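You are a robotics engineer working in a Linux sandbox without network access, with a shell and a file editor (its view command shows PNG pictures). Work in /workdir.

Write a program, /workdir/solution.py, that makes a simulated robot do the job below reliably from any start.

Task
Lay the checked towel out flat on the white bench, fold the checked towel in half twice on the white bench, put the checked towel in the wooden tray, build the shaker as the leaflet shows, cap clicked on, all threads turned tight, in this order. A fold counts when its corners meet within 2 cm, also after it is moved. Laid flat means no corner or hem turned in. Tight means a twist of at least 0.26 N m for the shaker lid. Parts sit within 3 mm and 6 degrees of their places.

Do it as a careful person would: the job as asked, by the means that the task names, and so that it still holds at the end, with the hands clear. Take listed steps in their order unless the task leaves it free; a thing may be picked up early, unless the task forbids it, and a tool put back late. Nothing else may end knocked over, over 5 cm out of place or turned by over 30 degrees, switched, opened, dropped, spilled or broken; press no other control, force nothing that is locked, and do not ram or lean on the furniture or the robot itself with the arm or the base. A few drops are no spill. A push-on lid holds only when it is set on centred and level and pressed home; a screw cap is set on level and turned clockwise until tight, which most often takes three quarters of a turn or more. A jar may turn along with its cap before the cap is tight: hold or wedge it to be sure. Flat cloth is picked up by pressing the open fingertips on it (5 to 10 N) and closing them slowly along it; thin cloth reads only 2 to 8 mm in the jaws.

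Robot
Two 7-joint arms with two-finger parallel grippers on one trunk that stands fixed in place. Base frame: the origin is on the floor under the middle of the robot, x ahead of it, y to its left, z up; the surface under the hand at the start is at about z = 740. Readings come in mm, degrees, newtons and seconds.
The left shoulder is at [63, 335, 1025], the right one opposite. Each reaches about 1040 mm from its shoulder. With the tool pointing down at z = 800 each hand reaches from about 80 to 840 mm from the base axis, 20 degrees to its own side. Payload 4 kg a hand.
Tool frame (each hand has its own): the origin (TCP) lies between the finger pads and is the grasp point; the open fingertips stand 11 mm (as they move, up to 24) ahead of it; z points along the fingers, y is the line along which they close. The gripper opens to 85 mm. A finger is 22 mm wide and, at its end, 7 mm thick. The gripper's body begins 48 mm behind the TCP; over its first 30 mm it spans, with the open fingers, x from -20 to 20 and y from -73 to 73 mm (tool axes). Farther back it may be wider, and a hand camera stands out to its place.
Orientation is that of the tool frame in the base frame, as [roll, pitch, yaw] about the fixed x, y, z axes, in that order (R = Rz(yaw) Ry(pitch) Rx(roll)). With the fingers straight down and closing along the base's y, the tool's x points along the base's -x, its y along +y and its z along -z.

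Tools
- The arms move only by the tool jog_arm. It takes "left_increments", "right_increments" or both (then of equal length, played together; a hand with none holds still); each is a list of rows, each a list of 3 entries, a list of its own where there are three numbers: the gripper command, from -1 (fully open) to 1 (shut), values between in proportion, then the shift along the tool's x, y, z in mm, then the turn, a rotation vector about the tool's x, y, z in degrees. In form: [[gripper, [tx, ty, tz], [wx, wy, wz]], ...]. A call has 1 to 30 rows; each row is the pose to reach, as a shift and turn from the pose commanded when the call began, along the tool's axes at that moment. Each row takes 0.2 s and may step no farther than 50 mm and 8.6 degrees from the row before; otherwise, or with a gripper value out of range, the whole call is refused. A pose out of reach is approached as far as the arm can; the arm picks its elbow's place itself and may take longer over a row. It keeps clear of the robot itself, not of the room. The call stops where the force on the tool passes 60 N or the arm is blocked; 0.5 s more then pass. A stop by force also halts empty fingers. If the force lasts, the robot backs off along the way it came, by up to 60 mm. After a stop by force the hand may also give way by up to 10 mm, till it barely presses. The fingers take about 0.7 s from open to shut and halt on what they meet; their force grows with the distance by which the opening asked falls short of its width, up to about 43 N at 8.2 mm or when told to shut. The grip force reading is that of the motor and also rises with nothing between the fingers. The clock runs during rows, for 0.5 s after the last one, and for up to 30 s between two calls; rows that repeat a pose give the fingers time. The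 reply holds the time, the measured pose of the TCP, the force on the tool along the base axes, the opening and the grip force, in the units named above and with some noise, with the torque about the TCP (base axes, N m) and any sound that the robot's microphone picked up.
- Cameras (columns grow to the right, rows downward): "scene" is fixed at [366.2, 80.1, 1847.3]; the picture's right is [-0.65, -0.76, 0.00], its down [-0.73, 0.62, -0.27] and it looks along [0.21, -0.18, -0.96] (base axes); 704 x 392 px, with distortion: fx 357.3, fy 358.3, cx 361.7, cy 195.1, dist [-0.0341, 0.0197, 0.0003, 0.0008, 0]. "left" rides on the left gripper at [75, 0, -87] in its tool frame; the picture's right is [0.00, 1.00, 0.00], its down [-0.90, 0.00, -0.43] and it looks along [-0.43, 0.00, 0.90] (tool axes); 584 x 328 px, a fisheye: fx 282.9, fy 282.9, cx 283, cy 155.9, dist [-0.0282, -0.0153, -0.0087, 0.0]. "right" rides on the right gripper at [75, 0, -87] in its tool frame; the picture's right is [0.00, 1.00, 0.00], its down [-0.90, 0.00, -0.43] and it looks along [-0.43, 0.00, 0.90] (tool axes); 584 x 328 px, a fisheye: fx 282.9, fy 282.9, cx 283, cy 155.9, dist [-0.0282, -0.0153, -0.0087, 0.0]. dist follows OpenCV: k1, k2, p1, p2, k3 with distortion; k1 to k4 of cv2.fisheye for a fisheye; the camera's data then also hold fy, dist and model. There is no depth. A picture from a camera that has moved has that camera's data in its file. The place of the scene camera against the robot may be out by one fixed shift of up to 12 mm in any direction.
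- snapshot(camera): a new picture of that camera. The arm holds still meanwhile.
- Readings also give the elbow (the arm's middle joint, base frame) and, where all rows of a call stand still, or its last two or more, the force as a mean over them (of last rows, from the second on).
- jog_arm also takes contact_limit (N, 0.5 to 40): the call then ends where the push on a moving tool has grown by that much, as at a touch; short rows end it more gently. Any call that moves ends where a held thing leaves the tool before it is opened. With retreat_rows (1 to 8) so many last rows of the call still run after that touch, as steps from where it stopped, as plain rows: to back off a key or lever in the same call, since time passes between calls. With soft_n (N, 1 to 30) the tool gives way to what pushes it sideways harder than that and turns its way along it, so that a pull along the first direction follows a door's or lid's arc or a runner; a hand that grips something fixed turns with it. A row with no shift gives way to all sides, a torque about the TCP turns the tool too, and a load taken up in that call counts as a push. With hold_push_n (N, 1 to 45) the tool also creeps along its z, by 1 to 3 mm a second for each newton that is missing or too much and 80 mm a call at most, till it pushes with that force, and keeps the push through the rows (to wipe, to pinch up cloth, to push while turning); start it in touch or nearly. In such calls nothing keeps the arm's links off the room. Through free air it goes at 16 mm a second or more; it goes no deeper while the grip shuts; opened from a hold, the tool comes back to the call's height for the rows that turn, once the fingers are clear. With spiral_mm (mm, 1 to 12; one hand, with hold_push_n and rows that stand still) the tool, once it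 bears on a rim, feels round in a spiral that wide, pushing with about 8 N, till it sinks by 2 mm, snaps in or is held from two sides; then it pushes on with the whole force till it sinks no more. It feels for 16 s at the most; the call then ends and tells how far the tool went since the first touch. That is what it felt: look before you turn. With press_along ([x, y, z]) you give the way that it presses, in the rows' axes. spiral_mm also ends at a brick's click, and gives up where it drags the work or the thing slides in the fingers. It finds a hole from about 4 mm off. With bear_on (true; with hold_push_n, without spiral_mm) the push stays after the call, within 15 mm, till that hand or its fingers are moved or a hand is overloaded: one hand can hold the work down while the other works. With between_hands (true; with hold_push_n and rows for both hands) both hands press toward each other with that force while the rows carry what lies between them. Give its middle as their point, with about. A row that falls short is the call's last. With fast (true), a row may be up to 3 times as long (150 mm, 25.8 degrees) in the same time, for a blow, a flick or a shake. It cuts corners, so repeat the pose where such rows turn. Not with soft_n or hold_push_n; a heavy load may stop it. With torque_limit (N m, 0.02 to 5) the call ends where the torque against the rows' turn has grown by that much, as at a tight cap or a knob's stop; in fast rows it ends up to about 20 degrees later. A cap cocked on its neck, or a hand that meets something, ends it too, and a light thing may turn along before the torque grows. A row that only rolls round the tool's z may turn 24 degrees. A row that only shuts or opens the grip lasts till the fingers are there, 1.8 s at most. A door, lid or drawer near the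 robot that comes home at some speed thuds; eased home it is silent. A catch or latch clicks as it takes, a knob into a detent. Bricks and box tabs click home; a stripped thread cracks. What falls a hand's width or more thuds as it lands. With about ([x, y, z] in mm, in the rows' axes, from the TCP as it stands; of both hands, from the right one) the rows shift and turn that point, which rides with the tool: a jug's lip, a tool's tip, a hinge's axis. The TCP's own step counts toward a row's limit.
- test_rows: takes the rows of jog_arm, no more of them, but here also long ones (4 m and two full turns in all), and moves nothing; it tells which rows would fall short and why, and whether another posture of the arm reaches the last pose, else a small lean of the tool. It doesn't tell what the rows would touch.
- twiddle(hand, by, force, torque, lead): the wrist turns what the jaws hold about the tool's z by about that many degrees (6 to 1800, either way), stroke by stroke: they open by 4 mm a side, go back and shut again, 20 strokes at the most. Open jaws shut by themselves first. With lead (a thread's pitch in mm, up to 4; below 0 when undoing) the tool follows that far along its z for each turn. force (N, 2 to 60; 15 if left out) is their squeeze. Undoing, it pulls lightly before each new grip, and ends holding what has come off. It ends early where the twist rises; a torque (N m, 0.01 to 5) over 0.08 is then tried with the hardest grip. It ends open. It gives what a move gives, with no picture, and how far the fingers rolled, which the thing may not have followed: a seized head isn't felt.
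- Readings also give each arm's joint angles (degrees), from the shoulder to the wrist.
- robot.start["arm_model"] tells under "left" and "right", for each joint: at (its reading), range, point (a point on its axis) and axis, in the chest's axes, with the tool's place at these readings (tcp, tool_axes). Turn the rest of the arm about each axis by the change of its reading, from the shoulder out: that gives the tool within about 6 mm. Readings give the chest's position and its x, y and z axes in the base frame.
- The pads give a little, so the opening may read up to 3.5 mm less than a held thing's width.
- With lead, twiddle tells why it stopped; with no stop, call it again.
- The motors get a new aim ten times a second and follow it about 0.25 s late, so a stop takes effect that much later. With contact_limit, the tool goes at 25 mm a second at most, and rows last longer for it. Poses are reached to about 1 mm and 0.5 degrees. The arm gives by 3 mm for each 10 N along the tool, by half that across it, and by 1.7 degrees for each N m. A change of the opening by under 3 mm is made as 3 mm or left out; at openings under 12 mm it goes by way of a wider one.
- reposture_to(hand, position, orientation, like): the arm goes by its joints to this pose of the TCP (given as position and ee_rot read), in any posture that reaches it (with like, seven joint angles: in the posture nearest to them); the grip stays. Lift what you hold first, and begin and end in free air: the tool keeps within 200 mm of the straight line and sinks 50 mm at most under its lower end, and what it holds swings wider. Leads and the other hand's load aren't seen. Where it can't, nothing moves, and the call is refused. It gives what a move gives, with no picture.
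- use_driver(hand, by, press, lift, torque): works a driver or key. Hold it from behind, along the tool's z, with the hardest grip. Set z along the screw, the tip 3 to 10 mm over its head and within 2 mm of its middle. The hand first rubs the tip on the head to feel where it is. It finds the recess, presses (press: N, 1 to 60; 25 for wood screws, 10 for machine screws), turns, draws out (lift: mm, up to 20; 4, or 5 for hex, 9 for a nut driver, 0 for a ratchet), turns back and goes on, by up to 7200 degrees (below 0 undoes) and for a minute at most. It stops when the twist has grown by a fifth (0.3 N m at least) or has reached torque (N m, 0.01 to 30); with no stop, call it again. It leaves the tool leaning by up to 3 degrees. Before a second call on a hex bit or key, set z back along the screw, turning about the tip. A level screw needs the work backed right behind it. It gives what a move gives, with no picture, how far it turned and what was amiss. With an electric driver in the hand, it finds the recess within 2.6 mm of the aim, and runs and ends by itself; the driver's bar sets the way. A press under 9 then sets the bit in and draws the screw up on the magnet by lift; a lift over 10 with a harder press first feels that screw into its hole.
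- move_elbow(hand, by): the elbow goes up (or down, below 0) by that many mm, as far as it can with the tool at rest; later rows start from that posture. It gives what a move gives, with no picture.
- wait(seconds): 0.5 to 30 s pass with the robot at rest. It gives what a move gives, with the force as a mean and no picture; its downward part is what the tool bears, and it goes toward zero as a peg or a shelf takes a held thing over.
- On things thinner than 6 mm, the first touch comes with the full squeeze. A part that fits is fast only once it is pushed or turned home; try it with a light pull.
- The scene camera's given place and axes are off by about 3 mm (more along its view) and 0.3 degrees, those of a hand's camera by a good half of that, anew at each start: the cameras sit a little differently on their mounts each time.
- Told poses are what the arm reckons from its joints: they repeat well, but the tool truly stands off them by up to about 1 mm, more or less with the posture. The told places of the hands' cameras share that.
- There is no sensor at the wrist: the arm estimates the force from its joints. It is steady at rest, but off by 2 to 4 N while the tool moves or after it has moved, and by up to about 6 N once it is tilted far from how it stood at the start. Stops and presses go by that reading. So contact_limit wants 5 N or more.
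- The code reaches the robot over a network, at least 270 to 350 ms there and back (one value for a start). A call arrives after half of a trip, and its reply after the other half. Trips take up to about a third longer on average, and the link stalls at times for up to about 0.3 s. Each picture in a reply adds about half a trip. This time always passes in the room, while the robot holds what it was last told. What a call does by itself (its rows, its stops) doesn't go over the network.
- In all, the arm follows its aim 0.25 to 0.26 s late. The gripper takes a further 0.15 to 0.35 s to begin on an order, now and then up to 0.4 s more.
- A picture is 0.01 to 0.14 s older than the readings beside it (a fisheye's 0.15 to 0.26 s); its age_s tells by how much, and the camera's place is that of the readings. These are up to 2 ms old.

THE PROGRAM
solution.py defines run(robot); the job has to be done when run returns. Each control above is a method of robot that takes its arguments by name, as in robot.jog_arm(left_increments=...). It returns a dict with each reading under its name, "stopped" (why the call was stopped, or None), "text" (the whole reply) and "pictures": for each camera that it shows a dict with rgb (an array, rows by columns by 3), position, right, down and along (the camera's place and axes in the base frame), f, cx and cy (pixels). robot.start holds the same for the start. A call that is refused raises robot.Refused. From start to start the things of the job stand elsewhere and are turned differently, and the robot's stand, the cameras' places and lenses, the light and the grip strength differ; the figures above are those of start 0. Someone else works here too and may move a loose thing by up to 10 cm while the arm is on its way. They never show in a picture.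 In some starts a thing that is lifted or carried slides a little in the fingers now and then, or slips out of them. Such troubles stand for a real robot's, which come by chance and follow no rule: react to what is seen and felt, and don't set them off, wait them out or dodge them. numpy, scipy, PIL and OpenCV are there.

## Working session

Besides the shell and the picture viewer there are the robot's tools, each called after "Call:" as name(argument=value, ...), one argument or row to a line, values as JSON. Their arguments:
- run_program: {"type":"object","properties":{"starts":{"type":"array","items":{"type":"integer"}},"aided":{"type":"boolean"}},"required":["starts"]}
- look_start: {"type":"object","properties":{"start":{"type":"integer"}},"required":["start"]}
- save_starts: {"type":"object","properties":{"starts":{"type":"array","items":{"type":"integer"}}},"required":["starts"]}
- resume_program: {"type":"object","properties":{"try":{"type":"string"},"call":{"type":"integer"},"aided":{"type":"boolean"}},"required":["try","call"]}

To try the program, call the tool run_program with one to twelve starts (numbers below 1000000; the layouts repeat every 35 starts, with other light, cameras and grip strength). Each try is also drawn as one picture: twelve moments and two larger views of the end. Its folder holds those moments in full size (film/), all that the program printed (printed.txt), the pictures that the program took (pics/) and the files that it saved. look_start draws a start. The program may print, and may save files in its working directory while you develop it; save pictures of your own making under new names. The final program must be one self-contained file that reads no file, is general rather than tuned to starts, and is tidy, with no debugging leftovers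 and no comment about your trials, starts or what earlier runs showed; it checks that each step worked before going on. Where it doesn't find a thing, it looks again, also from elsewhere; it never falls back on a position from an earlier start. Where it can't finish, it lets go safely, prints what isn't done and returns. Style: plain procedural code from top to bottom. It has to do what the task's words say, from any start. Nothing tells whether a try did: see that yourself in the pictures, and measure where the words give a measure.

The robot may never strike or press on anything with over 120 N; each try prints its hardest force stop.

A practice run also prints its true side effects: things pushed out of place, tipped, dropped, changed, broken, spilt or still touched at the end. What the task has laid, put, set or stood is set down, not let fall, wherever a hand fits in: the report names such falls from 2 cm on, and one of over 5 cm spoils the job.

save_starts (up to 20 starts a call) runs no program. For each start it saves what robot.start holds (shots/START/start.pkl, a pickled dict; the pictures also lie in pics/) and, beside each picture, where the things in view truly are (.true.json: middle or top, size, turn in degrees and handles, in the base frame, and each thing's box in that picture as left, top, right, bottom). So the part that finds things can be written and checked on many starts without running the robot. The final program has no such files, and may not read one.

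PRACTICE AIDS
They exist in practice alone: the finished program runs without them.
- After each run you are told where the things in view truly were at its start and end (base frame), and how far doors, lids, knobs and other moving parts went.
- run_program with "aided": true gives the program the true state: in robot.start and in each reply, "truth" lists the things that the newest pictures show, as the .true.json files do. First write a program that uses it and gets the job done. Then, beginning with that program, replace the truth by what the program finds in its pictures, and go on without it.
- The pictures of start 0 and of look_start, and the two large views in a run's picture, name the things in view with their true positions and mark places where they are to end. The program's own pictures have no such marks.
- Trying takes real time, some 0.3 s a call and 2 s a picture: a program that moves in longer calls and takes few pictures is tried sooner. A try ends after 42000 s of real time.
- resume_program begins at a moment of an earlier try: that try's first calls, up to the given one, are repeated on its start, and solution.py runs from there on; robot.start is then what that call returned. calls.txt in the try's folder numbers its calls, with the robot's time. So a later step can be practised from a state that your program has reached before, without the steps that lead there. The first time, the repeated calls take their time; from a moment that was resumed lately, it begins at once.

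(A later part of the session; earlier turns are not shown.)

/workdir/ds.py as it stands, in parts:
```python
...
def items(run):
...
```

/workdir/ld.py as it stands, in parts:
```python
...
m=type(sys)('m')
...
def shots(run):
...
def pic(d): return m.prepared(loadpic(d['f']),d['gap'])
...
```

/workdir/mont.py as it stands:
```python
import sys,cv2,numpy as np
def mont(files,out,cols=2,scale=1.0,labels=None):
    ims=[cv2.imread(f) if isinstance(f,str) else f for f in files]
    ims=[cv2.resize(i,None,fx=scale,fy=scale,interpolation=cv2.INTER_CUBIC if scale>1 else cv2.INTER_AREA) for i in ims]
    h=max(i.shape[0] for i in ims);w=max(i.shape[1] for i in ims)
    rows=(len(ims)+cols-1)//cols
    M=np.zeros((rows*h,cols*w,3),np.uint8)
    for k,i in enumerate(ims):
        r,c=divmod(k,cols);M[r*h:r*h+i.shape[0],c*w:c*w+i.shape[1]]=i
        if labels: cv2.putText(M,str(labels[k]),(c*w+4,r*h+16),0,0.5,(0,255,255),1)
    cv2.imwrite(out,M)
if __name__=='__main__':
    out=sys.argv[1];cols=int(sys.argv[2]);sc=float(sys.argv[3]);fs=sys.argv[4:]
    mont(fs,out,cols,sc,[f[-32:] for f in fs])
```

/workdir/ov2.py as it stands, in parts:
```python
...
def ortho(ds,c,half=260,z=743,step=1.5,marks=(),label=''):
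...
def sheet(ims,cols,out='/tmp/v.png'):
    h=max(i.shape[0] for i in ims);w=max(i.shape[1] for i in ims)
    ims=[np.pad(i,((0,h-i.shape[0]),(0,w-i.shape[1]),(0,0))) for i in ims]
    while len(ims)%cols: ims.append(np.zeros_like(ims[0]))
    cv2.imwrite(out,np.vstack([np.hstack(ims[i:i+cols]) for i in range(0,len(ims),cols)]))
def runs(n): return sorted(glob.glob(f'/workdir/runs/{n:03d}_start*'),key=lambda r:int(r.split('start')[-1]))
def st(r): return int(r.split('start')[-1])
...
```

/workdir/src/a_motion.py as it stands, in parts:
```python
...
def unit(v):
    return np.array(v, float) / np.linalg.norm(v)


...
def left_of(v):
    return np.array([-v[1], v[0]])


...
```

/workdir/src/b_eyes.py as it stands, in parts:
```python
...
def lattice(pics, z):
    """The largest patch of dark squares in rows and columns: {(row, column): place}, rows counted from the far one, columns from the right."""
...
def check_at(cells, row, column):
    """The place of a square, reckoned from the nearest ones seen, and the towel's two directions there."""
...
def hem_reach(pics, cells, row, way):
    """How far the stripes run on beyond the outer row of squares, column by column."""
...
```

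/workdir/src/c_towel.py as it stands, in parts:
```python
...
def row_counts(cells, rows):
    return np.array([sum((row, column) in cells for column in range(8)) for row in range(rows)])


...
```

```bash
cd /workdir; sed -n '372,514p;568,587p;623,650p;704,760p' old_solution_029.py | cut -c1-230
```

```text
def pinch(spots, g0, push=7):
    AIM.update({h: s[1:] for h, s in spots.items()})
    goal = {h: tip_pose(h, np.r_[c, 748.0], yaw, base, g0) for h, (c, yaw, base) in spots.items()}
    n = max(3, max(math.ceil(np.linalg.norm(p - pos(h)) / 18) for h, (p, r) in goal.items()))
    play({h: line(pos(h), rot(h), p, r, g0, n=n) + [(p, r, g0)] * 2 for h, (p, r) in goal.items()})
    f = float(np.clip(push + np.mean([force(h)[2] for h in spots]), push - 3, push + 7))
    paths = {}
    for h in spots:
        p, r = pos(h), rot(h)
        paths[h] = [(p, r, g0)] * (3 + push // 6) + [(p + r[:, 2] * (tip_reach(g0) - tip_reach(g)), r, g) for g in np.linspace(g0, 13, int((g0 - 13) / 5) + 1)[1:]]
    play(paths, hold_push_n=f)
    clamp(list(spots))
    log("   NIP", g0, [(h, gap(h), S["last"][h + "_finger_force"]) for h in spots])
    return all(gap(h) > 0.5 for h in spots)


def clamp(hands):
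    play({h: [(pos(h), rot(h), 6), (pos(h) + 3 * UP, rot(h), 6), (pos(h) + 3 * UP, rot(h), 0), (pos(h) + 3 * UP, rot(h), 0)] for h in hands})
    for _ in range(3):
        weak = [h for h in hands if S["last"][h + "_finger_force"] < 19]
        if weak:
            log('   >> weak', [(gap(h), S["last"][h + "_finger_force"]) for h in weak])
            play({h: [(pos(h) + UP, rot(h), gap(h) + 4), (pos(h) + UP, rot(h), 0), (pos(h) + UP, rot(h), 0)] for h in weak})


def take(spots, gs, push=7):
    both_to({h: tip_pose(h, np.r_[c, 800], yaw, base) for h, (c, yaw, base) in spots.items()}, gs[0])
    for g in gs:
        if pinch(spots, g, push):
            return
        spots = {h: s for h, s in spots.items() if gap(h) <= 0.5}
        play({h: [(pos(h), rot(h), g)] * 2 for h in spots})
    raise RuntimeError("no cloth")


def sweep(curves, n, yaws={}, bases={}):
    paths = {}
    for h, curve in curves.items():
        t0, (y0, b0) = tip(h), AIM[h]
        AIM[h] = y1, b1 = yaws.get(h, y0), bases.get(h, b0)
        turn = (y1 - y0 + 180) % 360 - 180
        fix = Rot.from_matrix(rot(h) @ tip_pose(h, t0, y0, b0)[1].T).as_rotvec(degrees=True)
        paths[h] = []
        for s in np.arange(1, n + 1) / n:
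            t = curve(s, t0)
            r = rotv(fix * (1 - s)) @ tip_pose(h, t, y0 + turn * s, np.multiply(b0, 1 - s) + np.multiply(b1, s))[1]
            paths[h].append((t - 24 * r[:, 2], r, 0))
    play(paths)
    if any(gap(h) < 0.4 for h in curves):
        tw("LOST", "scene")
        raise RuntimeError("lost")


def straight(to):
    return lambda s, t0: t0 + (np.array(to) - t0) * s


def trail(to, power=1.35):
    return lambda s, t0: t0 + (np.array(to) - t0) * np.array([1 - (1 - s) ** power] * 2 + [s])


def let_go(hands, g=30, up=90):
    play({h: [(pos(h), rot(h), g)] * 3 + line(pos(h), rot(h), pos(h) + (UP - rot(h)[:, 2]) * up / 2, rot(h), g, n=5) for h in hands})


def unpinch(hands, out, shift=24, push=6, g1=43):
    play({h: [(pos(h), rot(h), 0)] * 2 for h in hands})
    f = float(np.clip(push + np.mean([force(h)[2] for h in hands]), 4, 14))
    play({h: [(pos(h), rot(h), 0)] * 3 + [(pos(h) + out * shift * g / 45, rot(h), g) for g in [13, *range(13, g1 + 1, 6), g1]] for h in hands}, hold_push_n=f)
    let_go(hands, g1, 70)


def look(c, tag, z=1000):
    g = {h: (np.r_[c + [0, s * 125], z], rotv([-25 * s, 0, 0]) @ down(-90 * s)) for h, s in zip(H, (1, -1))}
    both_to({h: g[h] for h in (H[::-1] if tag == 'start' else H)}, 85)
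    a = snap('left')
    T = tw(tag, 'right')[:, :2]
    S['pics'] = [a, S['shot']['pictures']['right']]
    return T


Z0 = (0, 0, 0)
def unfold(o, v):
    if joints("right")[1] < 0 or S["last"]["right_elbow"][1] < -450:
        note(S["robot"].move_elbow(hand="right", by=120), ["right"])
    repose('left', [430, 200, 1080], down(-120))
    c=o + [-130, -325]
    repose('right', np.r_[c-[0,125],1000], rotv([25, 0, 0]) @ down(90))
    A, B, C, D = look(c, 'start')
    lf = tru('shaker leaflet', S['shot']); d = math.radians(lf['yaw'] + 90)
    foot = min(lf['centre'][0] - 96.5 / math.cos(d) - math.tan(d) * (o[1] - 315 + y - lf['centre'][1]) for y in (-156, 156))
    edge = o[0] - 350; far = min(foot - 6, edge + 465); log('   >> foot', foot - o[0], 'far', far - o[0])
    o = A + [333, 167]
    take({'left': (o + [-97, -186], -90, Z0), 'right': (o + [-60, -466], 90, Z0)}, (50, 58, 66))
    yl = o[1] - 186; yr = o[1] - 462
    sweep({'left': straight([o[0] - 130, yl, 1030]), 'right': straight([o[0] - 130, yr, 1065])}, 12)
    sweep({'left': straight([o[0] + 30, yl, 1010]), 'right': straight([o[0] + 30, yr, 1045])}, 7)
    sweep({'left': trail([o[0] - 225, yl, 775]), 'right': trail([o[0] - 260, yr, 800])}, 14)
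    let_go(H, 45, 80)
    A, B, C, D = look(o + [-150, -325], 'l1')
    w = unit(A - B); u = -np.array([w[1], -w[0]])
    i, g = v['hem']
    take({'left': (A + u * i - w * 12, yaw_for(u, -90), Z0), 'right': (B + u * i + w * 12, yaw_for(u, 90), Z0)}, (g, g + 6, g + 12))
    tw('l2 pinched', 'right')
    d = min(288, np.linalg.norm(tip('left') - tip('right')))
    ys = (o[1] - 315 + d / 2, o[1] - 315 - d / 2)
    to = lambda how, x, z, *a: {h: how([x, y, z], *a) for h, y in zip(H, ys)}
    sweep(to(trail, edge - 25, 1185, 0.8), 22, {'left': -90, 'right': 90})
    sweep(to(straight, edge - 20, 1000), 6)
    sweep(to(trail, far - i - 12, 765, 1.0), 22)
    sweep(to(straight, far - i - 12, 748), 2)
    if v['un']:
        unpinch(H, np.array([1, 0, 0.]), v['un'])
    else:
        play({h: [(pos(h), rot(h), 14)] * 2 + line(pos(h), rot(h), pos(h) + [22, 0, 0], rot(h), 14, n=4) + line(pos(h) + [22, 0, 0], rot(h), pos(h) + [5, 0, 70], rot(h), 30, n=4) for h in H})
    T = look(o + [-130, -315], 'flat')
    if tru('checked towel', S['shot'])['lies_open'] < 0.9: raise RuntimeError('not flat')
    return T, edge


def fold1(o, v, T, edge):
    L = lattice(S['pics'], 742); I = np.array(list(L))
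    i1 = max(i for i in I[:, 0] if (I[:, 0] == i).sum() >= 4); j1 = max(j for j in I[:, 1] if (I[:, 1] == j).sum() >= 5)
    rows = [i for i in set(I[:, 0]) if (i, j1) in L and (i, j1 - 7) in L]
    im = min(rows, key=lambda i: abs(L[i, j1][0] + L[i, j1 - 7][0] - T[:, 0].sum() / 2))
    log('   >> rows', i1 - im, sorted(int(i - im) for i in rows))
    a, b = L[im, j1], L[im, j1 - 7]; w = unit(a - b); u = np.array([w[1], -w[0]])
    log('   >> mid', a, b, (T[0]+T[3])/2, (T[1]+T[2])/2)
    take({'left': (a + u * 4 - w * 13, yaw_for(u, -90), Z0), 'right': (b + u * 5 - w * v['rin'], yaw_for(u, 90), Z0)}, (44, 50, 56))
    d = np.linalg.norm(tip('left') - tip('right'))
    t = tru('linen tray', S['robot'].start)
    rim = min(c[1] for c in [np.array(t['top']) + rotz(t['yaw']) @ [110, k, 0] for k in np.linspace(-145, 145, 30)] if c[0] < edge + 230 or c[0] < t['top'][0] - 120)
    S['rim'] = rim; cy = min(o[1] - 305, rim - 157 - 26); log('   >> cy', cy - o[1], rim - o[1])
    ys = (cy + 139, cy + 139 - d)
    to = lambda how, x, z, *a: {h: how([x, y, z], *a) for h, y in zip(H, ys)}
    sweep(to(straight, tip('left')[0], 990), 10, {'left': -90, 'right': 90})
    sweep(to(straight, edge - 40, 990), 9)
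    sweep(to(straight, edge - 20, 900), 4)
    hem = edge - v['hang']
    k = v['skew']; turn = math.degrees(math.asin(k / d))
    sweep({'left': trail([hem + 204, ys[0], 752], 1.0), 'right': trail([hem + 204 + k, ys[0] - math.sqrt(d * d - k * k), 752], 1.0)}, 18, {'left': -90 + turn, 'right': 90 + turn}, {h: (0, 20, 0) for h in H})
    let_go(H, 30, 80)
    return look(np.array([max(hem + 185, 400), cy]), 'f1')
def under_grip(h, p, inward, r, b, room, g0, out=16):
    side = np.sign(r[:2, 1] @ inward)
    slope = r[:2, 2] @ inward / -r[2, 2]
    along = (r[:2, 2] - inward * (r[:2, 2] @ inward)) / -r[2, 2]
    at = lambda s, z, g: by_finger(np.r_[p + inward * s + along * (748 - z), z], r, g, side)
    s1 = min(b * slope / math.hypot(1, slope), room)
    z0 = 741 - 0.38 * min(room + 3, 28) - s1 / slope if room else 746
    first = at(-out, z0 - 4 if room else z0, g0)
    move(h, first[0] + [0, 0, 790 - z0], r, g0)
    path = line(pos(h), rot(h), *first, n=4) + [first] + line(first[0], r, *at(s1, z0, g0), n=3)
    if room: path += [at(min(s1 + (b - s1) * k * k, room), z0 + (747 - z0) * k, g0) for k in (0.25, 0.5, 0.75, 1, 1)]
    z = 747 if room else 746
    if b > room: path += [at(room + (b - room) * k, z, g0) for k in (0.25, 0.5, 0.75, 1, 1)]
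    play({h: path})
    tw('under', h)
    play({h: [at(b, z, g) for g in (*np.linspace(g0, 13, 6)[1:], 13)] + [at(b, z, 0)] * 3})
    if S['last'][h + '_finger_force'] < 19: clamp([h])
    log('   NIP corner', gap(h), S["last"][h + "_finger_force"])


def fold2(o, v, T, edge):
    A, B, C, D = T
    RL, RR, w = rod_ends(); u = np.array([w[1], -w[0]])
    yl = max(A[1], D[1]); nr = (B + C) / 2; bite = v['bite']
    log('   >> ends', RL, RR, 'yl-RL', yl - RL[1], 'nr-RR', nr - RR)
    move('right', pos('right') + [0, -40, 0])
    q = np.array([edge + 5, yl + 20, 860])
    repose('left', q, side_pose('left', q, -28))
    under_grip('left', np.array([edge - 15, yl]), np.array([0, -1.]), side_pose('left', np.array([edge, yl, 740]), -28), bite, 99, 70)
    T = tw('c shut', 'left')[:, :2]
    log('   >> inx', tip('left')[0] - (T[0, 0] + T[3, 0]) / 2)
    q = np.r_[RL + [0, -150], 930]
    repose('right', q, lean('right', q, 0))
    q = np.r_[RL + [0, -20], 850]
    move('right', q, lean('right', q, 0), 50)
    f = end_check(snap('right'), RL - [3, 5], np.array([1., 0]), np.array([0, -1.]), 1)
    log('   >> RL seen', f and f[0] + [3, 5] - RL)
    if f and np.linalg.norm(f[0] + [3, 5] - RL) < 25: RL = f[0] + [3, 5]
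    g0, inset, thick, share = v['sc']
    for k in range(3):
        if scoop('right', RL - u * 12 + w * 4 * k, yaw_for(-w, 0), -w, g0 + 6 * k, inset + 6 * k, thick, 7, share): break
        let_go(['right'], g0, 40)
    tw('f2 scooped', 'right')
    if min(gap('left'), gap('right')) < 0.5: raise RuntimeError('no grip')
    span = np.linalg.norm((tip('right') - tip('left'))[:2]) + v['taut']
    log('   >> span', span, tip('right') - tip('left'))
    inl = {'left': bite, 'right': v['inl']}
    ye = max(min(S['rim'] - 212, o[1] - 345), nr[1] + 30); x0 = nr[0] + 13 + v['ex']
def stow(o, v, T, c0, e, n, edge):
    t = tru('linen tray', S['robot'].start)
    tc = np.array(t['top'][:2]); a = heading(t['yaw'] + 90)[:2]
    sp = c0 + e * v['sx'] + n * 157
    press('right', sp - n * v['back'], 25, 12, keep=True)
    tw('t pinned', 'left')
    r = lean('left', np.r_[sp, 770], math.degrees(math.atan2(e[1], e[0])), np.r_[e, 0] * -v['L'])
    under_grip('left', sp, -n, r, v['b'], 0, 54, 16)
    tw('t pinched', 'left')
    move('right', pos('right') + [0, 0, 30], step=15); move('right', pos('right') + [0, -120, 150])
    d = np.array([-a[1], a[0]]); end = tc + d * (82 - v['b']) + a * (v['sx'] - 113); t0 = tip('left')[:2]
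    AIM['left'] = (math.degrees(math.atan2(e[1], e[0])), np.r_[e, 0] * -v['L'])
    def bez(s, _):
        k = np.linalg.norm(end - t0) / 3
        q = (1 - s) ** 3 * t0 + 3 * s * (1 - s) ** 2 * (t0 + n * k * 0.5) + 3 * s * s * (1 - s) * (end - d * k * 1.8) + s ** 3 * end
        return np.r_[q, 752 + v['tz'] * min(1, s * 8, (1 - s) * 5 + 0.08)]
    sweep({'left': bez}, 26, {'left': t['yaw'] + 90}, {'left': np.r_[a, 0] * -25})
    tw('t laid', 'left')
    t, r = tip('left'), rot('left')
    side = np.sign(r[:2, 1] @ d)
    play({'left': [by_finger(t + np.r_[d, 0] * min(10, g * 0.5), r, g, -side) for g in (13, 13, 20, 26, 26)] + [by_finger(t + np.r_[d * (10 + 4 * k), 8 * k], r, 26, -side) for k in range(1, 8)]})
    q = np.r_[tc + [0, 0], 990]
    move('left', q, lean('left', q, 0), 85)
    tw('stowed', 'left')


def main(robot):
    S1 = (44, 34, 2, 0.5)
    V = lambda rel, sw, lean, z, pull, over, taut, skew, ex, rin, sx, L, b, tz: dict(ex=ex, rin=rin, hem=(20, 46), un=0, hang=28, sc=S1, inl=24, bite=27, back=85, rel=rel, sw=sw, lean=lean, z=z, pull=pull, over=over, taut=taut, sk
    v = {0: V('near', 40, 35, 752, 45, 0, 2, 25, 25, 14, 113, 28, 26, 55), 9: V('near', 0, 35, 752, 45, 0, 2, 25, 25, 14, 90, 28, 26, 55), 24: V('near', 40, 35, 756, 60, 0, 5, 25, 25, -16, 113, 35, 30, 55), 1: V('near', 0, 35, 750
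         12: V('far', 0, 35, 752, 45, 0, 2, 25, 25, -16, 113, 28, 26, 45), 27: V('far', 40, 35, 752, 60, 0, 2, 45, 10, -16, 90, 35, 26, 55), 14: V('far', 0, 35, 756, 45, 0, 5, 15, 40, 14, 113, 28, 32, 55), 20: V('far', 40, 35, 750
         11: V('both', 0, 35, 752, 45, 0, 2, 20, 30, -16, 113, 28, 26, 55), 17: V('both', 40, 35, 752, 45, 0, 2, 40, 20, 14, 90, 28, 26, 65), 16: V('both', 0, 35, 756, 60, 0, 5, 20, 30, 14, 113, 35, 26, 55), 22: V('near', 40, 35, 
    o = np.array(tru('white bench')['top'][:2])
    T, edge = unfold(o, v)
    T = fold1(o, v, T, edge)
    stow(o, v, *fold2(o, v, T, edge), edge)
```

```bash
cd /workdir; python3 sm3.py runs/030_start{9,11,17,22,30} | cut -c1-330; for s in 0 1 3 8 9 11 12 16 17 22 29 30; do echo -n "$s: "; grep -E "TW (l1|flat)|>> rows" runs/030_start$s/log.txt | awk '/TW/{a=$(NF-1)} /rows/{sub(/.*rows/,""); gsub(/ +/," "); printf "%s %s; ", a, $0}' | cut -c1-250; echo; done
```

```text
== /030_start9  [ variant 9 {'OVER': 0, 'LEAN': 35, 'GRIP_AT': 40} ]flat 0.92 277 316 403 429; f1 AD -32,4 BC -51,9 [ overhang 10 ]
   c shut AD -32,-22,-30 z 727 AB 10,281 BC -51,8 [ rod end moved [-4  1] ] [ scoop 2 ] [ base [ 310 -192] [ 530 -205] ] [ corners [ 284 -223] [ 532 -238] ]
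   f2 pull A-C -50,91,30 D-C 123,109,0 B-C -75,-1 C [ 351 -223] max 226 [ outer [([-1,  0,  4]), ([3])] ] [ corners [ 284 -223] [ 532 -235] ]
   f2 pull A-C -51,59,12 D-C 123,108,0 B-C -75,-1 C [ 351 -223] max 226 [ outer [([-2, -1,  3]), ([0])] ] [ corners [ 284 -224] [ 532 -235] ]
   f2 laid A-C -52,32,0 D-C 121,102,0 B-C -74,-3 C [ 351 -225] max 221
   f2 open A-C -98,43,6 D-C 120,103,5 B-C -75,-2 C [ 351 -226] max 226
   packet A-C -71,29,32 D-C 105,120,1 B-C -73,-15 C [ 358 -242] max 223
   packet A-C -71,29,32 D-C 105,120,1 B-C -73,-15 C [ 358 -242] max 223
   t pushed A-C -72,36,-75 D-C 103,121,1 B-C -68,-10 C [ 325 -242] max 216 [ overhang 2 ]
   t pinched A-C -60,14,-34 D-C 106,118,2 B-C -47,-13 C [ 315 -242] max 201
   t laid A-C -184,80,-41 D-C -3,4,-46 B-C -173,34 C [576  23] max 204
   packet A-C -187,79,-41 D-C -5,3,-47 B-C -170,31 C [579  24] max 207
   packet A-C -187,79,-41 D-C -5,3,-47 B-C -170,31 C [579  24] max 207
   packet A-C -187,79,-41 D-C -5,3,-47 B-C -170,31 C [579  24] max 207
   end A-C -187,79,-41 D-C -5,3,-47 B-C -170,31 C [579  24] max 207

== 030_start11  [ variant 11 {'OVER': 8, 'LEAN': 35, 'GRIP_AT': 78} ]flat 1.0 292 315 453 446; f1 AD -3,8 BC 39,24 [ overhang 2 ]
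   c shut AD 2,6,-9 z 737 AB -78,270 BC 39,27 [ rod end moved [-72   2] ] [ scoop 0 ] [ rod end moved [-71   2] ] [ scoop 0 ] [ rod end moved [-72   2] ] [ scoop 0 ] [ rod end moved [-71   3] ] [ scoop 0 ]
    !!  the fingers did not catch the end of the fold ['dev_run', 'fold_along', 'take_left_side']
   end A-C 46,164,0 D-C 20,150,0 B-C 13,39 C [558  -6] max 170

== 030_start17  [ variant 17 {'OVER': 8, 'LEAN': 35, 'GRIP_AT': 40} ]
    !! ot catch the towel ['dev_run', 'spread_towel', 'lay_flat', 'untuck', 'pinch_row', 'pinch']
   end A-C -24,180,1 D-C -15,137,-1 B-C 19,44 C [482  90] max 181

== 030_start22  [ variant 22 {'OVER': 8, 'LEAN': 45, 'GRIP_AT': 78} ]flat 1.0 304 315 454 431; f1 AD -1,8 BC 0,5 [ overhang 2 ]
   c shut AD 3,3,3 z 771 AB 6,283 BC 1,4 [ rod end moved [-19  11] ] [ scoop 2 ] [ base [ 354 -119] [ 555 -153] ] [ corners [ 324 -147] [ 553 -186] ]
   f2 pull A-C 8,73,66 D-C 6,75,61 B-C -1,3 C [ 330 -157] max 98 [ outer [([-5, -3]), ([1, 5])] ] [ corners [ 324 -151] [ 553 -183] ]
   f2 pull A-C 9,35,45 D-C 6,38,40 B-C -1,3 C [ 330 -157] max 57 [ outer [([-1]), ([2])] ] [ corners [ 324 -152] [ 553 -180] ]
   f2 laid A-C 7,21,36 D-C 5,24,30 B-C -1,3 C [ 331 -172] max 42
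   f2 open A-C -5,11,4 D-C -4,8,4 B-C -1,3 C [ 330 -171] max 12
   packet A-C -6,11,4 D-C -4,8,3 B-C -1,3 C [ 330 -171] max 13
   packet A-C -6,11,4 D-C -4,8,3 B-C -1,3 C [ 330 -171] max 13
   t pushed A-C -7,12,2 D-C -5,8,2 B-C -1,3 C [ 312 -173] max 14 [ overhang 4 ]
   t pinched A-C -6,12,11 D-C -4,10,6 B-C 0,5 C [ 308 -172] max 17
   t laid A-C 4,-35,23 D-C 18,-22,-3 B-C -12,-7 C [459 138] max 42
   packet A-C -1,-30,10 D-C 13,-31,0 B-C -12,-7 C [458 133] max 34

== 030_start30  [ variant 30 {'OVER': 16, 'LEAN': 35, 'GRIP_AT': 78} ]
    !! ot catch the towel ['dev_run', 'spread_towel', 'lay_flat', 'untuck', 'pinch_row', 'pinch']
0: 0.51  [5 8 8 6 3 1 0 0 0 0] [ 8 8 8 8 12 16 14 16]; 0.39  [0 0 0 0 0 0 0 0 0 0] ; 0.56  [0 0 0 0 0 0 0 0 0 0] ; 

1: 0.52  [7 8 8 5 4 0 0 0 0 0] [12 8 8 8 10 26 34 34]; 

3: 0.49  [5 8 8 6 1 0 0 0 0 0] [ 8 8 8 8 8 16 32 34]; 0.53  [6 6 4 3 0 0 0 0 0 0] [ 8 8 8 32 34 34 8 8]; 0.49  [2 4 4 4 3 1 0 0 0 0] [ 8 16 18 8 8 8 8 8]; 

8: 0.5  [6 8 8 4 3 0 0 0 0 0] [ 8 8 8 12 34 36 36 34]; 0.43  [5 5 5 5 3 1 0 0 0 0] [ 8 32 34 36 36 8 8 8]; 0.59  [7 8 8 7 4 3 2 0 0 0] [10 16 8 24 28 20 8 8]; 0.48  [8 8 8 8 6 0 0 0 0 0] [26 26 8 8 8 14 12 12]; 0.37  [0 0 0 0 0 0 0 0 0 0] ; 

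9: 0.47  [8 8 6 2 0 0 0 0 0 0] [24 20 8 12 44 44 44 44]; 0.92  [8 8 8 8 8 8 8 8 8 8] [10 14 10 24 22 42 20 20]; 0.92  [8 8 8 8 8 0 0 0]; 

11: 0.54  [7 8 8 8 2 0 0 0 0 0] [34 10 8 8 32 36 36 34]; 1.0  [8 8 8 8 8 8 8 8 8 8] [14 14 34 34 36 8 34 28]; 1.0  [7 8 8 8 8 8 0 0]; 

12: 0.59  [7 7 7 7 5 2 0 0 0 0] [12 36 32 32 36 36 34 8]; 

16: 0.6  [8 8 8 7 5 2 1 0 0 0] [ 8 18 36 34 34 36 34 34]; 

17: 0.46  [5 6 5 5 0 0 0 0 0 0] [ 8 8 8 40 44 44 44 8]; 0.57  [8 8 8 8 7 4 3 0 0 0] [26 18 8 8 14 8 28 30]; 0.38  [6 8 6 7 1 0 0 0 0 0] [22 16 8 8 8 8 8 8]; 

22: 0.57  [8 7 6 6 5 3 1 0 0 0] [14 36 30 30 32 36 36 34]; 1.0  [8 8 8 8 8 8 8 8 8 8] [22 34 34 34 32 34 26 28]; 1.0  [8 8 8 8 8 8 0 0]; 

29: 0.49  [8 8 4 3 0 0 0 0 0 0] [20 8 8 26 44 44 44 44]; 0.54  [7 8 8 8 7 6 1 0 0 0] [42 28 26 8 8 8 8 24]; 0.45  [8 8 8 8 8 0 0 0 0 0] [28 10 8 8 8 8 10 8]; 0.36  [8 5 8 0 0 0 0 0 0 0] [18 20 8 8 8 12 8 8]; 

30: 0.48  [8 8 5 2 0 0 0 0 0 0] [16 18 8 8 40 44 44 44]; 0.6  [6 8 8 8 8 5 1 0 0 0] [8 8 8 8 8 8 8 8]; 0.4  [6 8 8 7 7 0 0 0 0 0] [22 18 8 8 8 8 8 8]; 0.37  [5 5 7 7 1 0 0 0 0 0] [ 8 40 44 8 8 8 12 8]; 
```

```bash
cd /workdir; cat > /tmp/a1.py <<'E'
import sys;sys.path.insert(0,'/workdir')
from ov2 import *
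ims=[]
for n in (29,):
  for r in runs(n):
    S=shots(r)
    idx=[i for i,d in enumerate(S) if d['tag']=='l1']
    if not idx: continue
    i=idx[0]; a,b=S[i-1],S[i]
    P=[pic(a),pic(b)]
    cells=m.lattice(P,742.5)
    T=b['T'][:,:2];A,B=T[0],T[1];w=m.unit(A-B);u=np.array([w[1],-w[0]])
    pl,pr=A-u*20-w*12,B-u*20+w*12
    ca,cb=m.check_at(cells,0,7)[0],m.check_at(cells,0,0)[0];ac=m.unit(ca-cb);ax=np.array([-m.left_of(ac),ac])
    print(st(r),m.row_counts(cells,7),m.hem_reach(P,cells,0,1),'L',(ax@(pl-ca)).round(),'R',(ax@(pr-cb)).round(),'AB',round(np.linalg.norm(A-B)),b['T'][:2,2])
    ims.append(ortho([a,b],T[:2].mean(0)-[70,0],190,step=1.15,marks=[(p,(0,255,0)) for p in cells.values()]+[(pl,(255,0,0)),(pr,(255,0,0))],label=str(st(r))))
sheet(ims,4)
E
python3 /tmp/a1.py
```

```text
Traceback (most recent call last):
  File "/tmp/a1.py", line 6, in <module>
    S=shots(r)
  File "/workdir/ld.py", line 16, in shots
    if k: out[-1].update(T=np.array(json.loads(k[1])),open=float(k[2]),top=float(k[3]))
          ~~~^^^^
IndexError: list index out of range
```

View /tmp/v.png

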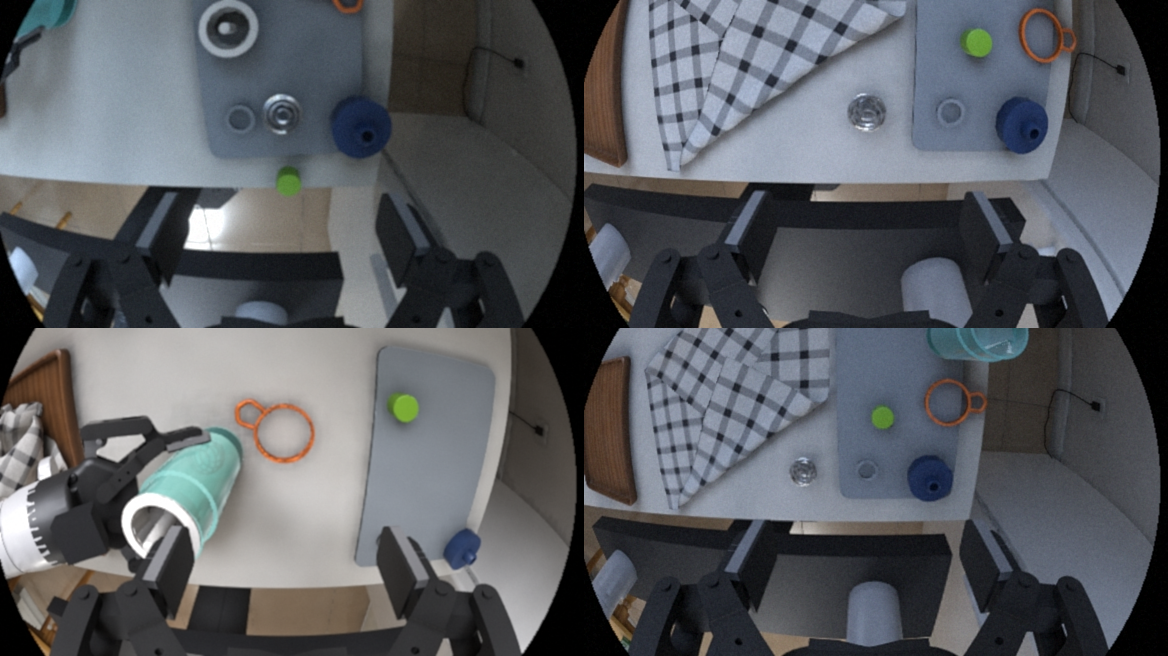

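```bash
cd /workdir; grep -n -E "snap|TW" runs/029_start0/log.txt | head -12 | cut -c1-200; ls runs/029_start0/pics | head -20; sed -n 1,30p mock2.py | cut -c1-200; ls *.py | tr '\n' ' '
```

```text
7:4 snap left
8:   TW start 5 [[347, 43, 744], [586, -129, 743], [723, -298, 741], [488, -103, 742]] 0.57 762.0
29:15 snap left
30:   TW l1 16 [[635, 58, 741], [644, -251, 741], [455, -314, 755], [471, -89, 741]] 0.59 766.0
40:   TW l2 pinched 21 [[616, 59, 741], [624, -249, 741], [479, -315, 753], [482, -90, 741]] 0.56 764.0
53:28 snap left
54:   TW flat 29 [[796, 51, 747], [771, -255, 741], [340, -263, 741], [342, 52, 741]] 1.0 759.0
79:40 snap left
80:   TW f1 41 [[307, 39, 721], [323, -274, 743], [326, -282, 745], [304, 31, 726]] 0.52 760.0
88:   TW under 46 [[324, 10, 746], [322, -273, 743], [325, -282, 744], [297, 16, 777]] 0.51 777.0
91:   TW c shut 48 [[297, 23, 767], [312, -264, 737], [312, -271, 739], [291, 21, 766]] 0.5 771.0
96:51 snap right
000_left.json
000_left.png
000_right.json
000_right.png
000_scene.json
000_scene.png
005_left.json
005_left.png
006_right.json
006_right.png
021_left.json
021_left.png
022_right.json
022_right.png
028_right.json
028_right.png
038_left.json
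038_left.png
039_right.json
039_right.png
import sys,os,pickle,json,numpy as np,importlib.util,traceback,warnings
sys.path.insert(0,'/workdir')
from scipy.spatial.transform import Rotation as Rot
from lib0 import loadpic,truth
import ds
from mock import balls,clear,Refused
class Mock:
    Refused=Refused
    def __init__(s,start,m,runs):
        s.m=m;s.start=pickle.load(open(f'/workdir/shots/{start}/start.pkl','rb'));s.r={k:v for k,v in s.start.items() if k not in('pictures','arm_model')}
        s.r['text']='';s.r['stopped']=None;s.I=[d for r in runs for d in ds.items(r)];s.k={}
    def st(s): return [f.name for f in traceback.extract_stack()]
    def where(s): return [f.name+str(f.lineno) for f in traceback.extract_stack()[:-2] if f.name not in('play','move','call','ik','jog_arm')][-3:]
    def ik(s,h):
        p=np.array(s.r[h+'_position']);r=Rot.from_euler('xyz',s.r[h+'_ee_rot'],degrees=True).as_matrix()
        w=s.m.wrist_span(h,p,r)
        if not 262<w<724: print('  reach?',h,np.round(p),round(w),s.where())
    def jog_arm(s,left_increments=None,right_increments=None,**kw):
        json.dumps([left_increments,right_increments,kw]);s.r['stopped']=None;s.r['text']='';S=s.st()
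        if left_increments and right_increments: assert len(left_increments)==len(right_increments)
        cur={h:(np.array(s.r[h+'_position']),Rot.from_euler('xyz',s.r[h+'_ee_rot'],degrees=True)) for h in('left','right')};best=999
        for k in range(len(left_increments or right_increments)):
            B=[]
            for h,rows in(('left',left_increments),('right',right_increments)):
                p,r=cur[h];g=s.r[h+'_finger_gap']
                if rows: p,r,g=p+r.apply(rows[k][1]),r*Rot.from_rotvec(rows[k][2],degrees=True),(1-rows[k][0])*42.5
                B.append(balls(p,r.as_matrix(),g))
            best=min(best,clear(*B))
        if best<25: print('  CLOSE',round(best),s.where())
        for h,rows in(('left',left_increments),('right',right_increments)):
base.py build.py c2.py c3.py c4.py cloth.py ds.py eyes.py eyes2.py ld.py lib0.py mkwhich.py mock.py mock2.py mont.py old_solution_029.py ov.py ov2.py pv.py see.py sh.py sm.py sm2.py sm3.py solution.py t1.py t10.py t11.py t12.py t13.py t14.py t15.py t16.py t17.py t18.py t19.py t2.py t20.py t21.py t3.py t4.py t5.py t6.py t7.py t8.py t9.py tc.py vt.py vt1.py vt2.py vt3.py vt4.py vt5.py vt6.py which.py 
```

```bash
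cd /workdir; cat ds.py; python3 - <<'E'
import ds
I=list(ds.items('runs/029_start0'))
for d in I[:8]: print({k:(v if k!='T' else '..') for k,v in d.items() if k!='pic'})
E
```

```text
import sys,glob,re,json,os,numpy as np,cv2
sys.path.insert(0,'/workdir')
from lib0 import loadpic,truth
from mont import mont
def items(run):
    fs=sorted(glob.glob(run+'/pics/*.png'))[3:];k=0;gap={'l':85,'r':85};out=[]
    for l in open(run+'/log.txt'):
        m=re.match(r'\d+ t \S+ w\d+ (\w) .* gap (\S+)',l)
        if m: gap[m[1]]=float(m[2])
        if ' snap ' in l or re.match(r'\s+(TW|AT) ',l):
            if k>=len(fs): break
            f=fs[k];k+=1;d=dict(f=f,gap=gap.get(f.split('_')[-1][0],85),run=run,s=int(run.split('start')[-1]),name=None,tag=None)
            m=re.match(r'\s+AT \d+ (.*) (\[.*?\]) (\S+) (\S+) (\[.*?\]) (\S+)',l)
            if m: d.update(name=m[1],c=np.array(json.loads(m[2])),tilt=float(m[3]),yaw=float(m[4]),ft=json.loads(m[5]),seen=m[6]=='True')
            m=re.match(r'\s+TW (.*) (\d+) (\[\[.*\]\]) (\S+) (\S+)',l)
            if m: d.update(tag=m[1],T=np.array(json.loads(m[3])),open=float(m[4]))
            out.append(d)
    return out
def pic(d):
    p=loadpic(d['f']);p['gap']=d['gap'];return p
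def pair(run,tag):
    I=items(run);k=[i for i,d in enumerate(I) if d['tag']==tag]
    return ([pic(I[k[0]-1]),pic(I[k[0]])],I[k[0]]) if k else (None,None)
{'f': 'runs/029_start0/pics/005_left.png', 'gap': 85.3, 'run': 'runs/029_start0', 's': 0, 'name': None, 'tag': None}
{'f': 'runs/029_start0/pics/006_right.png', 'gap': 85.3, 'run': 'runs/029_start0', 's': 0, 'name': None, 'tag': 'start', 'T': '..', 'open': 0.57}
{'f': 'runs/029_start0/pics/021_left.png', 'gap': 84.8, 'run': 'runs/029_start0', 's': 0, 'name': None, 'tag': None}
{'f': 'runs/029_start0/pics/022_right.png', 'gap': 85.3, 'run': 'runs/029_start0', 's': 0, 'name': None, 'tag': 'l1', 'T': '..', 'open': 0.59}
{'f': 'runs/029_start0/pics/028_right.png', 'gap': 2.3, 'run': 'runs/029_start0', 's': 0, 'name': None, 'tag': 'l2 pinched', 'T': '..', 'open': 0.56}
{'f': 'runs/029_start0/pics/038_left.png', 'gap': 85.3, 'run': 'runs/029_start0', 's': 0, 'name': None, 'tag': None}
{'f': 'runs/029_start0/pics/039_right.png', 'gap': 85.3, 'run': 'runs/029_start0', 's': 0, 'name': None, 'tag': 'flat', 'T': '..', 'open': 1.0}
{'f': 'runs/029_start0/pics/054_left.png', 'gap': 84.8, 'run': 'runs/029_start0', 's': 0, 'name': None, 'tag': None}
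```

```bash
cd /workdir; cat >> ov2.py <<'E'
def oldpair(r,tag):
    import ds
    I=ds.items(r);k=[i for i,d in enumerate(I) if d['tag']==tag]
    return (I[k[0]-1],I[k[0]]) if k else None
E
cat > /tmp/a1.py <<'E'
import sys;sys.path.insert(0,'/workdir')
from ov2 import *
ims=[]
for n in (29,28,26):
  for r in runs(n):
    pp=oldpair(r,'l1')
    if not pp: continue
    a,b=pp
    P=[pic(a),pic(b)]
    cells=m.lattice(P,742.5)
    if not cells: print(r,'none');continue
    T=b['T'][:,:2];A,B=T[0],T[1];w=m.unit(A-B);u=np.array([w[1],-w[0]])
    pl,pr=A-u*20-w*12,B-u*20+w*12
    ca,cb=m.check_at(cells,0,7)[0],m.check_at(cells,0,0)[0];ac=m.unit(ca-cb);ax=np.array([-m.left_of(ac),ac])
    f=oldpair(r,'flat')
    print(n,st(r),m.row_counts(cells,7),m.hem_reach(P,cells,0,1),'L',(ax@(pl-ca)).round(),'R',(ax@(pr-cb)).round(),'AB',round(np.linalg.norm(A-B)),b['T'][:2,2],f and f[1]['open'])
    if n==29: ims.append(ortho([a,b],T[:2].mean(0)-[70,0],190,step=1.15,marks=[(p,(0,255,0)) for p in cells.values()]+[(pl,(255,0,0)),(pr,(255,0,0))],label=str(st(r))))
sheet(ims,4)
E
python3 /tmp/a1.py
```

```text
29 0 [8 8 8 8 5 2 0] [32 32 32 34 36 38 14 18] L [11. -4.] R [ 16. -21.] AB 309 [741 741] 1.0
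29 1 [8 8 8 8 6 3 0] [32 34 34 34 34 36 16 20] L [11. -2.] R [ 12. -17.] AB 311 [741 741] 0.96
29 9 [8 8 8 8 5 1 0] [34 34 34 34 34 36 22 14] L [14. -2.] R [ 14. -17.] AB 311 [741 745] 0.98
29 11 [8 8 8 8 5 1 0] [32 34 34 34 34 38  8  8] L [  9. -14.] R [ 12. -18.] AB 301 [755 751] 1.0
29 12 [8 8 8 8 5 1 0] [34 34 36 32 34 36  8  8] L [13. -3.] R [ 15. -19.] AB 311 [741 741] 0.95
29 14 [8 8 8 8 6 4 0] [34 36 36 32 32 36  8 10] L [14. -2.] R [ 14. -17.] AB 309 [742 741] 1.0
29 16 [8 8 8 8 5 2 0] [34 34 34 34 34 36 12 16] L [15. -4.] R [ 16. -20.] AB 309 [741 741] 0.99
29 17 [8 8 8 8 4 1 0] [34 34 36 32 32 34  8  8] L [16. -2.] R [ 14. -19.] AB 311 [741 741] 1.0
29 20 [8 8 8 8 5 3 0] [32 34 34 34 34 36 10 12] L [13. -4.] R [ 16. -24.] AB 313 [741 741] 0.99
29 22 [7 8 8 7 2 0 0] [12 14 10 10 14 14 12  8] L [-22.  -6.] R [-21. -21.] AB 313 [741 741] 0.91
29 24 [8 8 8 8 6 2 0] [34 34 34 34 34 36 18 20] L [14. -3.] R [ 15. -20.] AB 309 [742 741] 1.0
29 27 [8 8 8 8 3 1 0] [34 34 36 32 32 34  8 14] L [15. -4.] R [ 14. -21.] AB 312 [741 741] 1.0
28 0 [8 8 8 8 3 1 0] [32 32 34 34 34 36 10 12] L [11. -4.] R [ 17. -21.] AB 310 [742 741] 1.0
28 1 [8 8 8 8 5 3 0] [32 34 34 34 34 38 18 26] L [10. -2.] R [ 12. -18.] AB 311 [742 741] 0.99
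28 9 [8 8 8 8 4 0 0] [34 34 34 34 34 36 22 24] L [14. -3.] R [ 15. -16.] AB 309 [742 741] 0.97
28 11 [7 8 8 8 6 2 0] [32 34 34 34 34 36  8  8] L [ 10. -14.] R [ 15. -23.] AB 307 [752 741] 1.0
28 12 [8 8 8 8 3 1 0] [34 34 32 26 36 36 36  8] L [13. -4.] R [ 16. -17.] AB 301 [742 741] 0.96
28 14 [8 8 8 8 4 1 0] [34 30 24  8  8 36 36 14] L [14. -4.] R [ 17. -13.] AB 292 [742 741] 1.0
28 16 [8 8 8 8 4 1 0] [34 34 34 34 34 36 12 18] L [15. -5.] R [ 16. -19.] AB 310 [741 744] 1.0
28 17 [8 8 8 8 5 1 0] [34 34 34 34 32 34 16 20] L [17. -2.] R [ 14. -19.] AB 310 [741 741] 1.0
28 20 [8 8 8 8 5 1 0] [32 34 34 34 34 36  8 12] L [13. -4.] R [ 16. -22.] AB 312 [741 741] 1.0
28 22 [8 8 8 5 2 0 0] [ 8 10 16 38 44 44 44 36] L [34. -4.] R [53. 10.] AB 281 [741 741] 0.99
28 24 [8 8 8 8 4 1 0] [34 34 34 34 32 34 20 24] L [14. -3.] R [ 12. -19.] AB 309 [742 741] 1.0
28 27 [8 8 8 8 5 1 0] [34 36 36 32 32 34 12 18] L [16. -4.] R [ 14. -19.] AB 310 [741 744] 1.0
26 0 [8 8 8 8 2 0 0] [32 34 14  8 34 38 38 12] L [12. -4.] R [ 17. -16.] AB 293 [742 741] 1.0
26 1 [8 8 8 8 4 3 0] [32 34 34 34 34 36 14 20] L [11. -1.] R [ 13. -20.] AB 314 [741 741] 1.0
26 2 [8 8 8 8 3 1 0] [32 32 32 34 34 36  8 10] L [13. -1.] R [ 15. -21.] AB 313 [742 741] 1.0
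26 7 [8 8 8 8 6 1 0] [34 36 36 24  8 14 14  8] L [-0. -8.] R [ 16. -18.] AB 297 [741 741] 0.97
26 9 [8 8 8 8 5 1 0] [32 34 34 34 34 36  8 10] L [14. -3.] R [ 14. -17.] AB 311 [741 742] 0.98
26 11 [8 8 8 8 7 2 0] [32 34 34 34 34 36  8 10] L [ 10. -14.] R [ 17. -23.] AB 304 [755 741] 1.0
26 12 [8 8 8 8 3 0 0] [32 34 34 30 20 36 12 14] L [14. -4.] R [ 16. -18.] AB 302 [742 741] 0.94
26 14 [8 8 8 8 4 1 0] [34 34 36 32 34 36 18 22] L [14. -2.] R [ 12. -17.] AB 309 [741 741] 1.0
26 17 [8 8 8 8 5 1 0] [34 34 36 32 32 34 30  8] L [17. -2.] R [ 16. -20.] AB 312 [741 743] 1.0
26 20 [8 8 8 8 5 1 0] [34 34 34 34 34 36  8 12] L [12. -4.] R [ 14. -22.] AB 312 [741 741] 0.99
26 24 [8 8 8 8 7 2 0] [34 34 36 32 32 36 22 26] L [14. -3.] R [ 14. -19.] AB 308 [741 741] 0.99
26 27 [8 8 8 8 6 1 0] [34 34 36 32 32 36 24 28] L [15. -4.] R [ 14. -21.] AB 313 [741 741] 1.0
```

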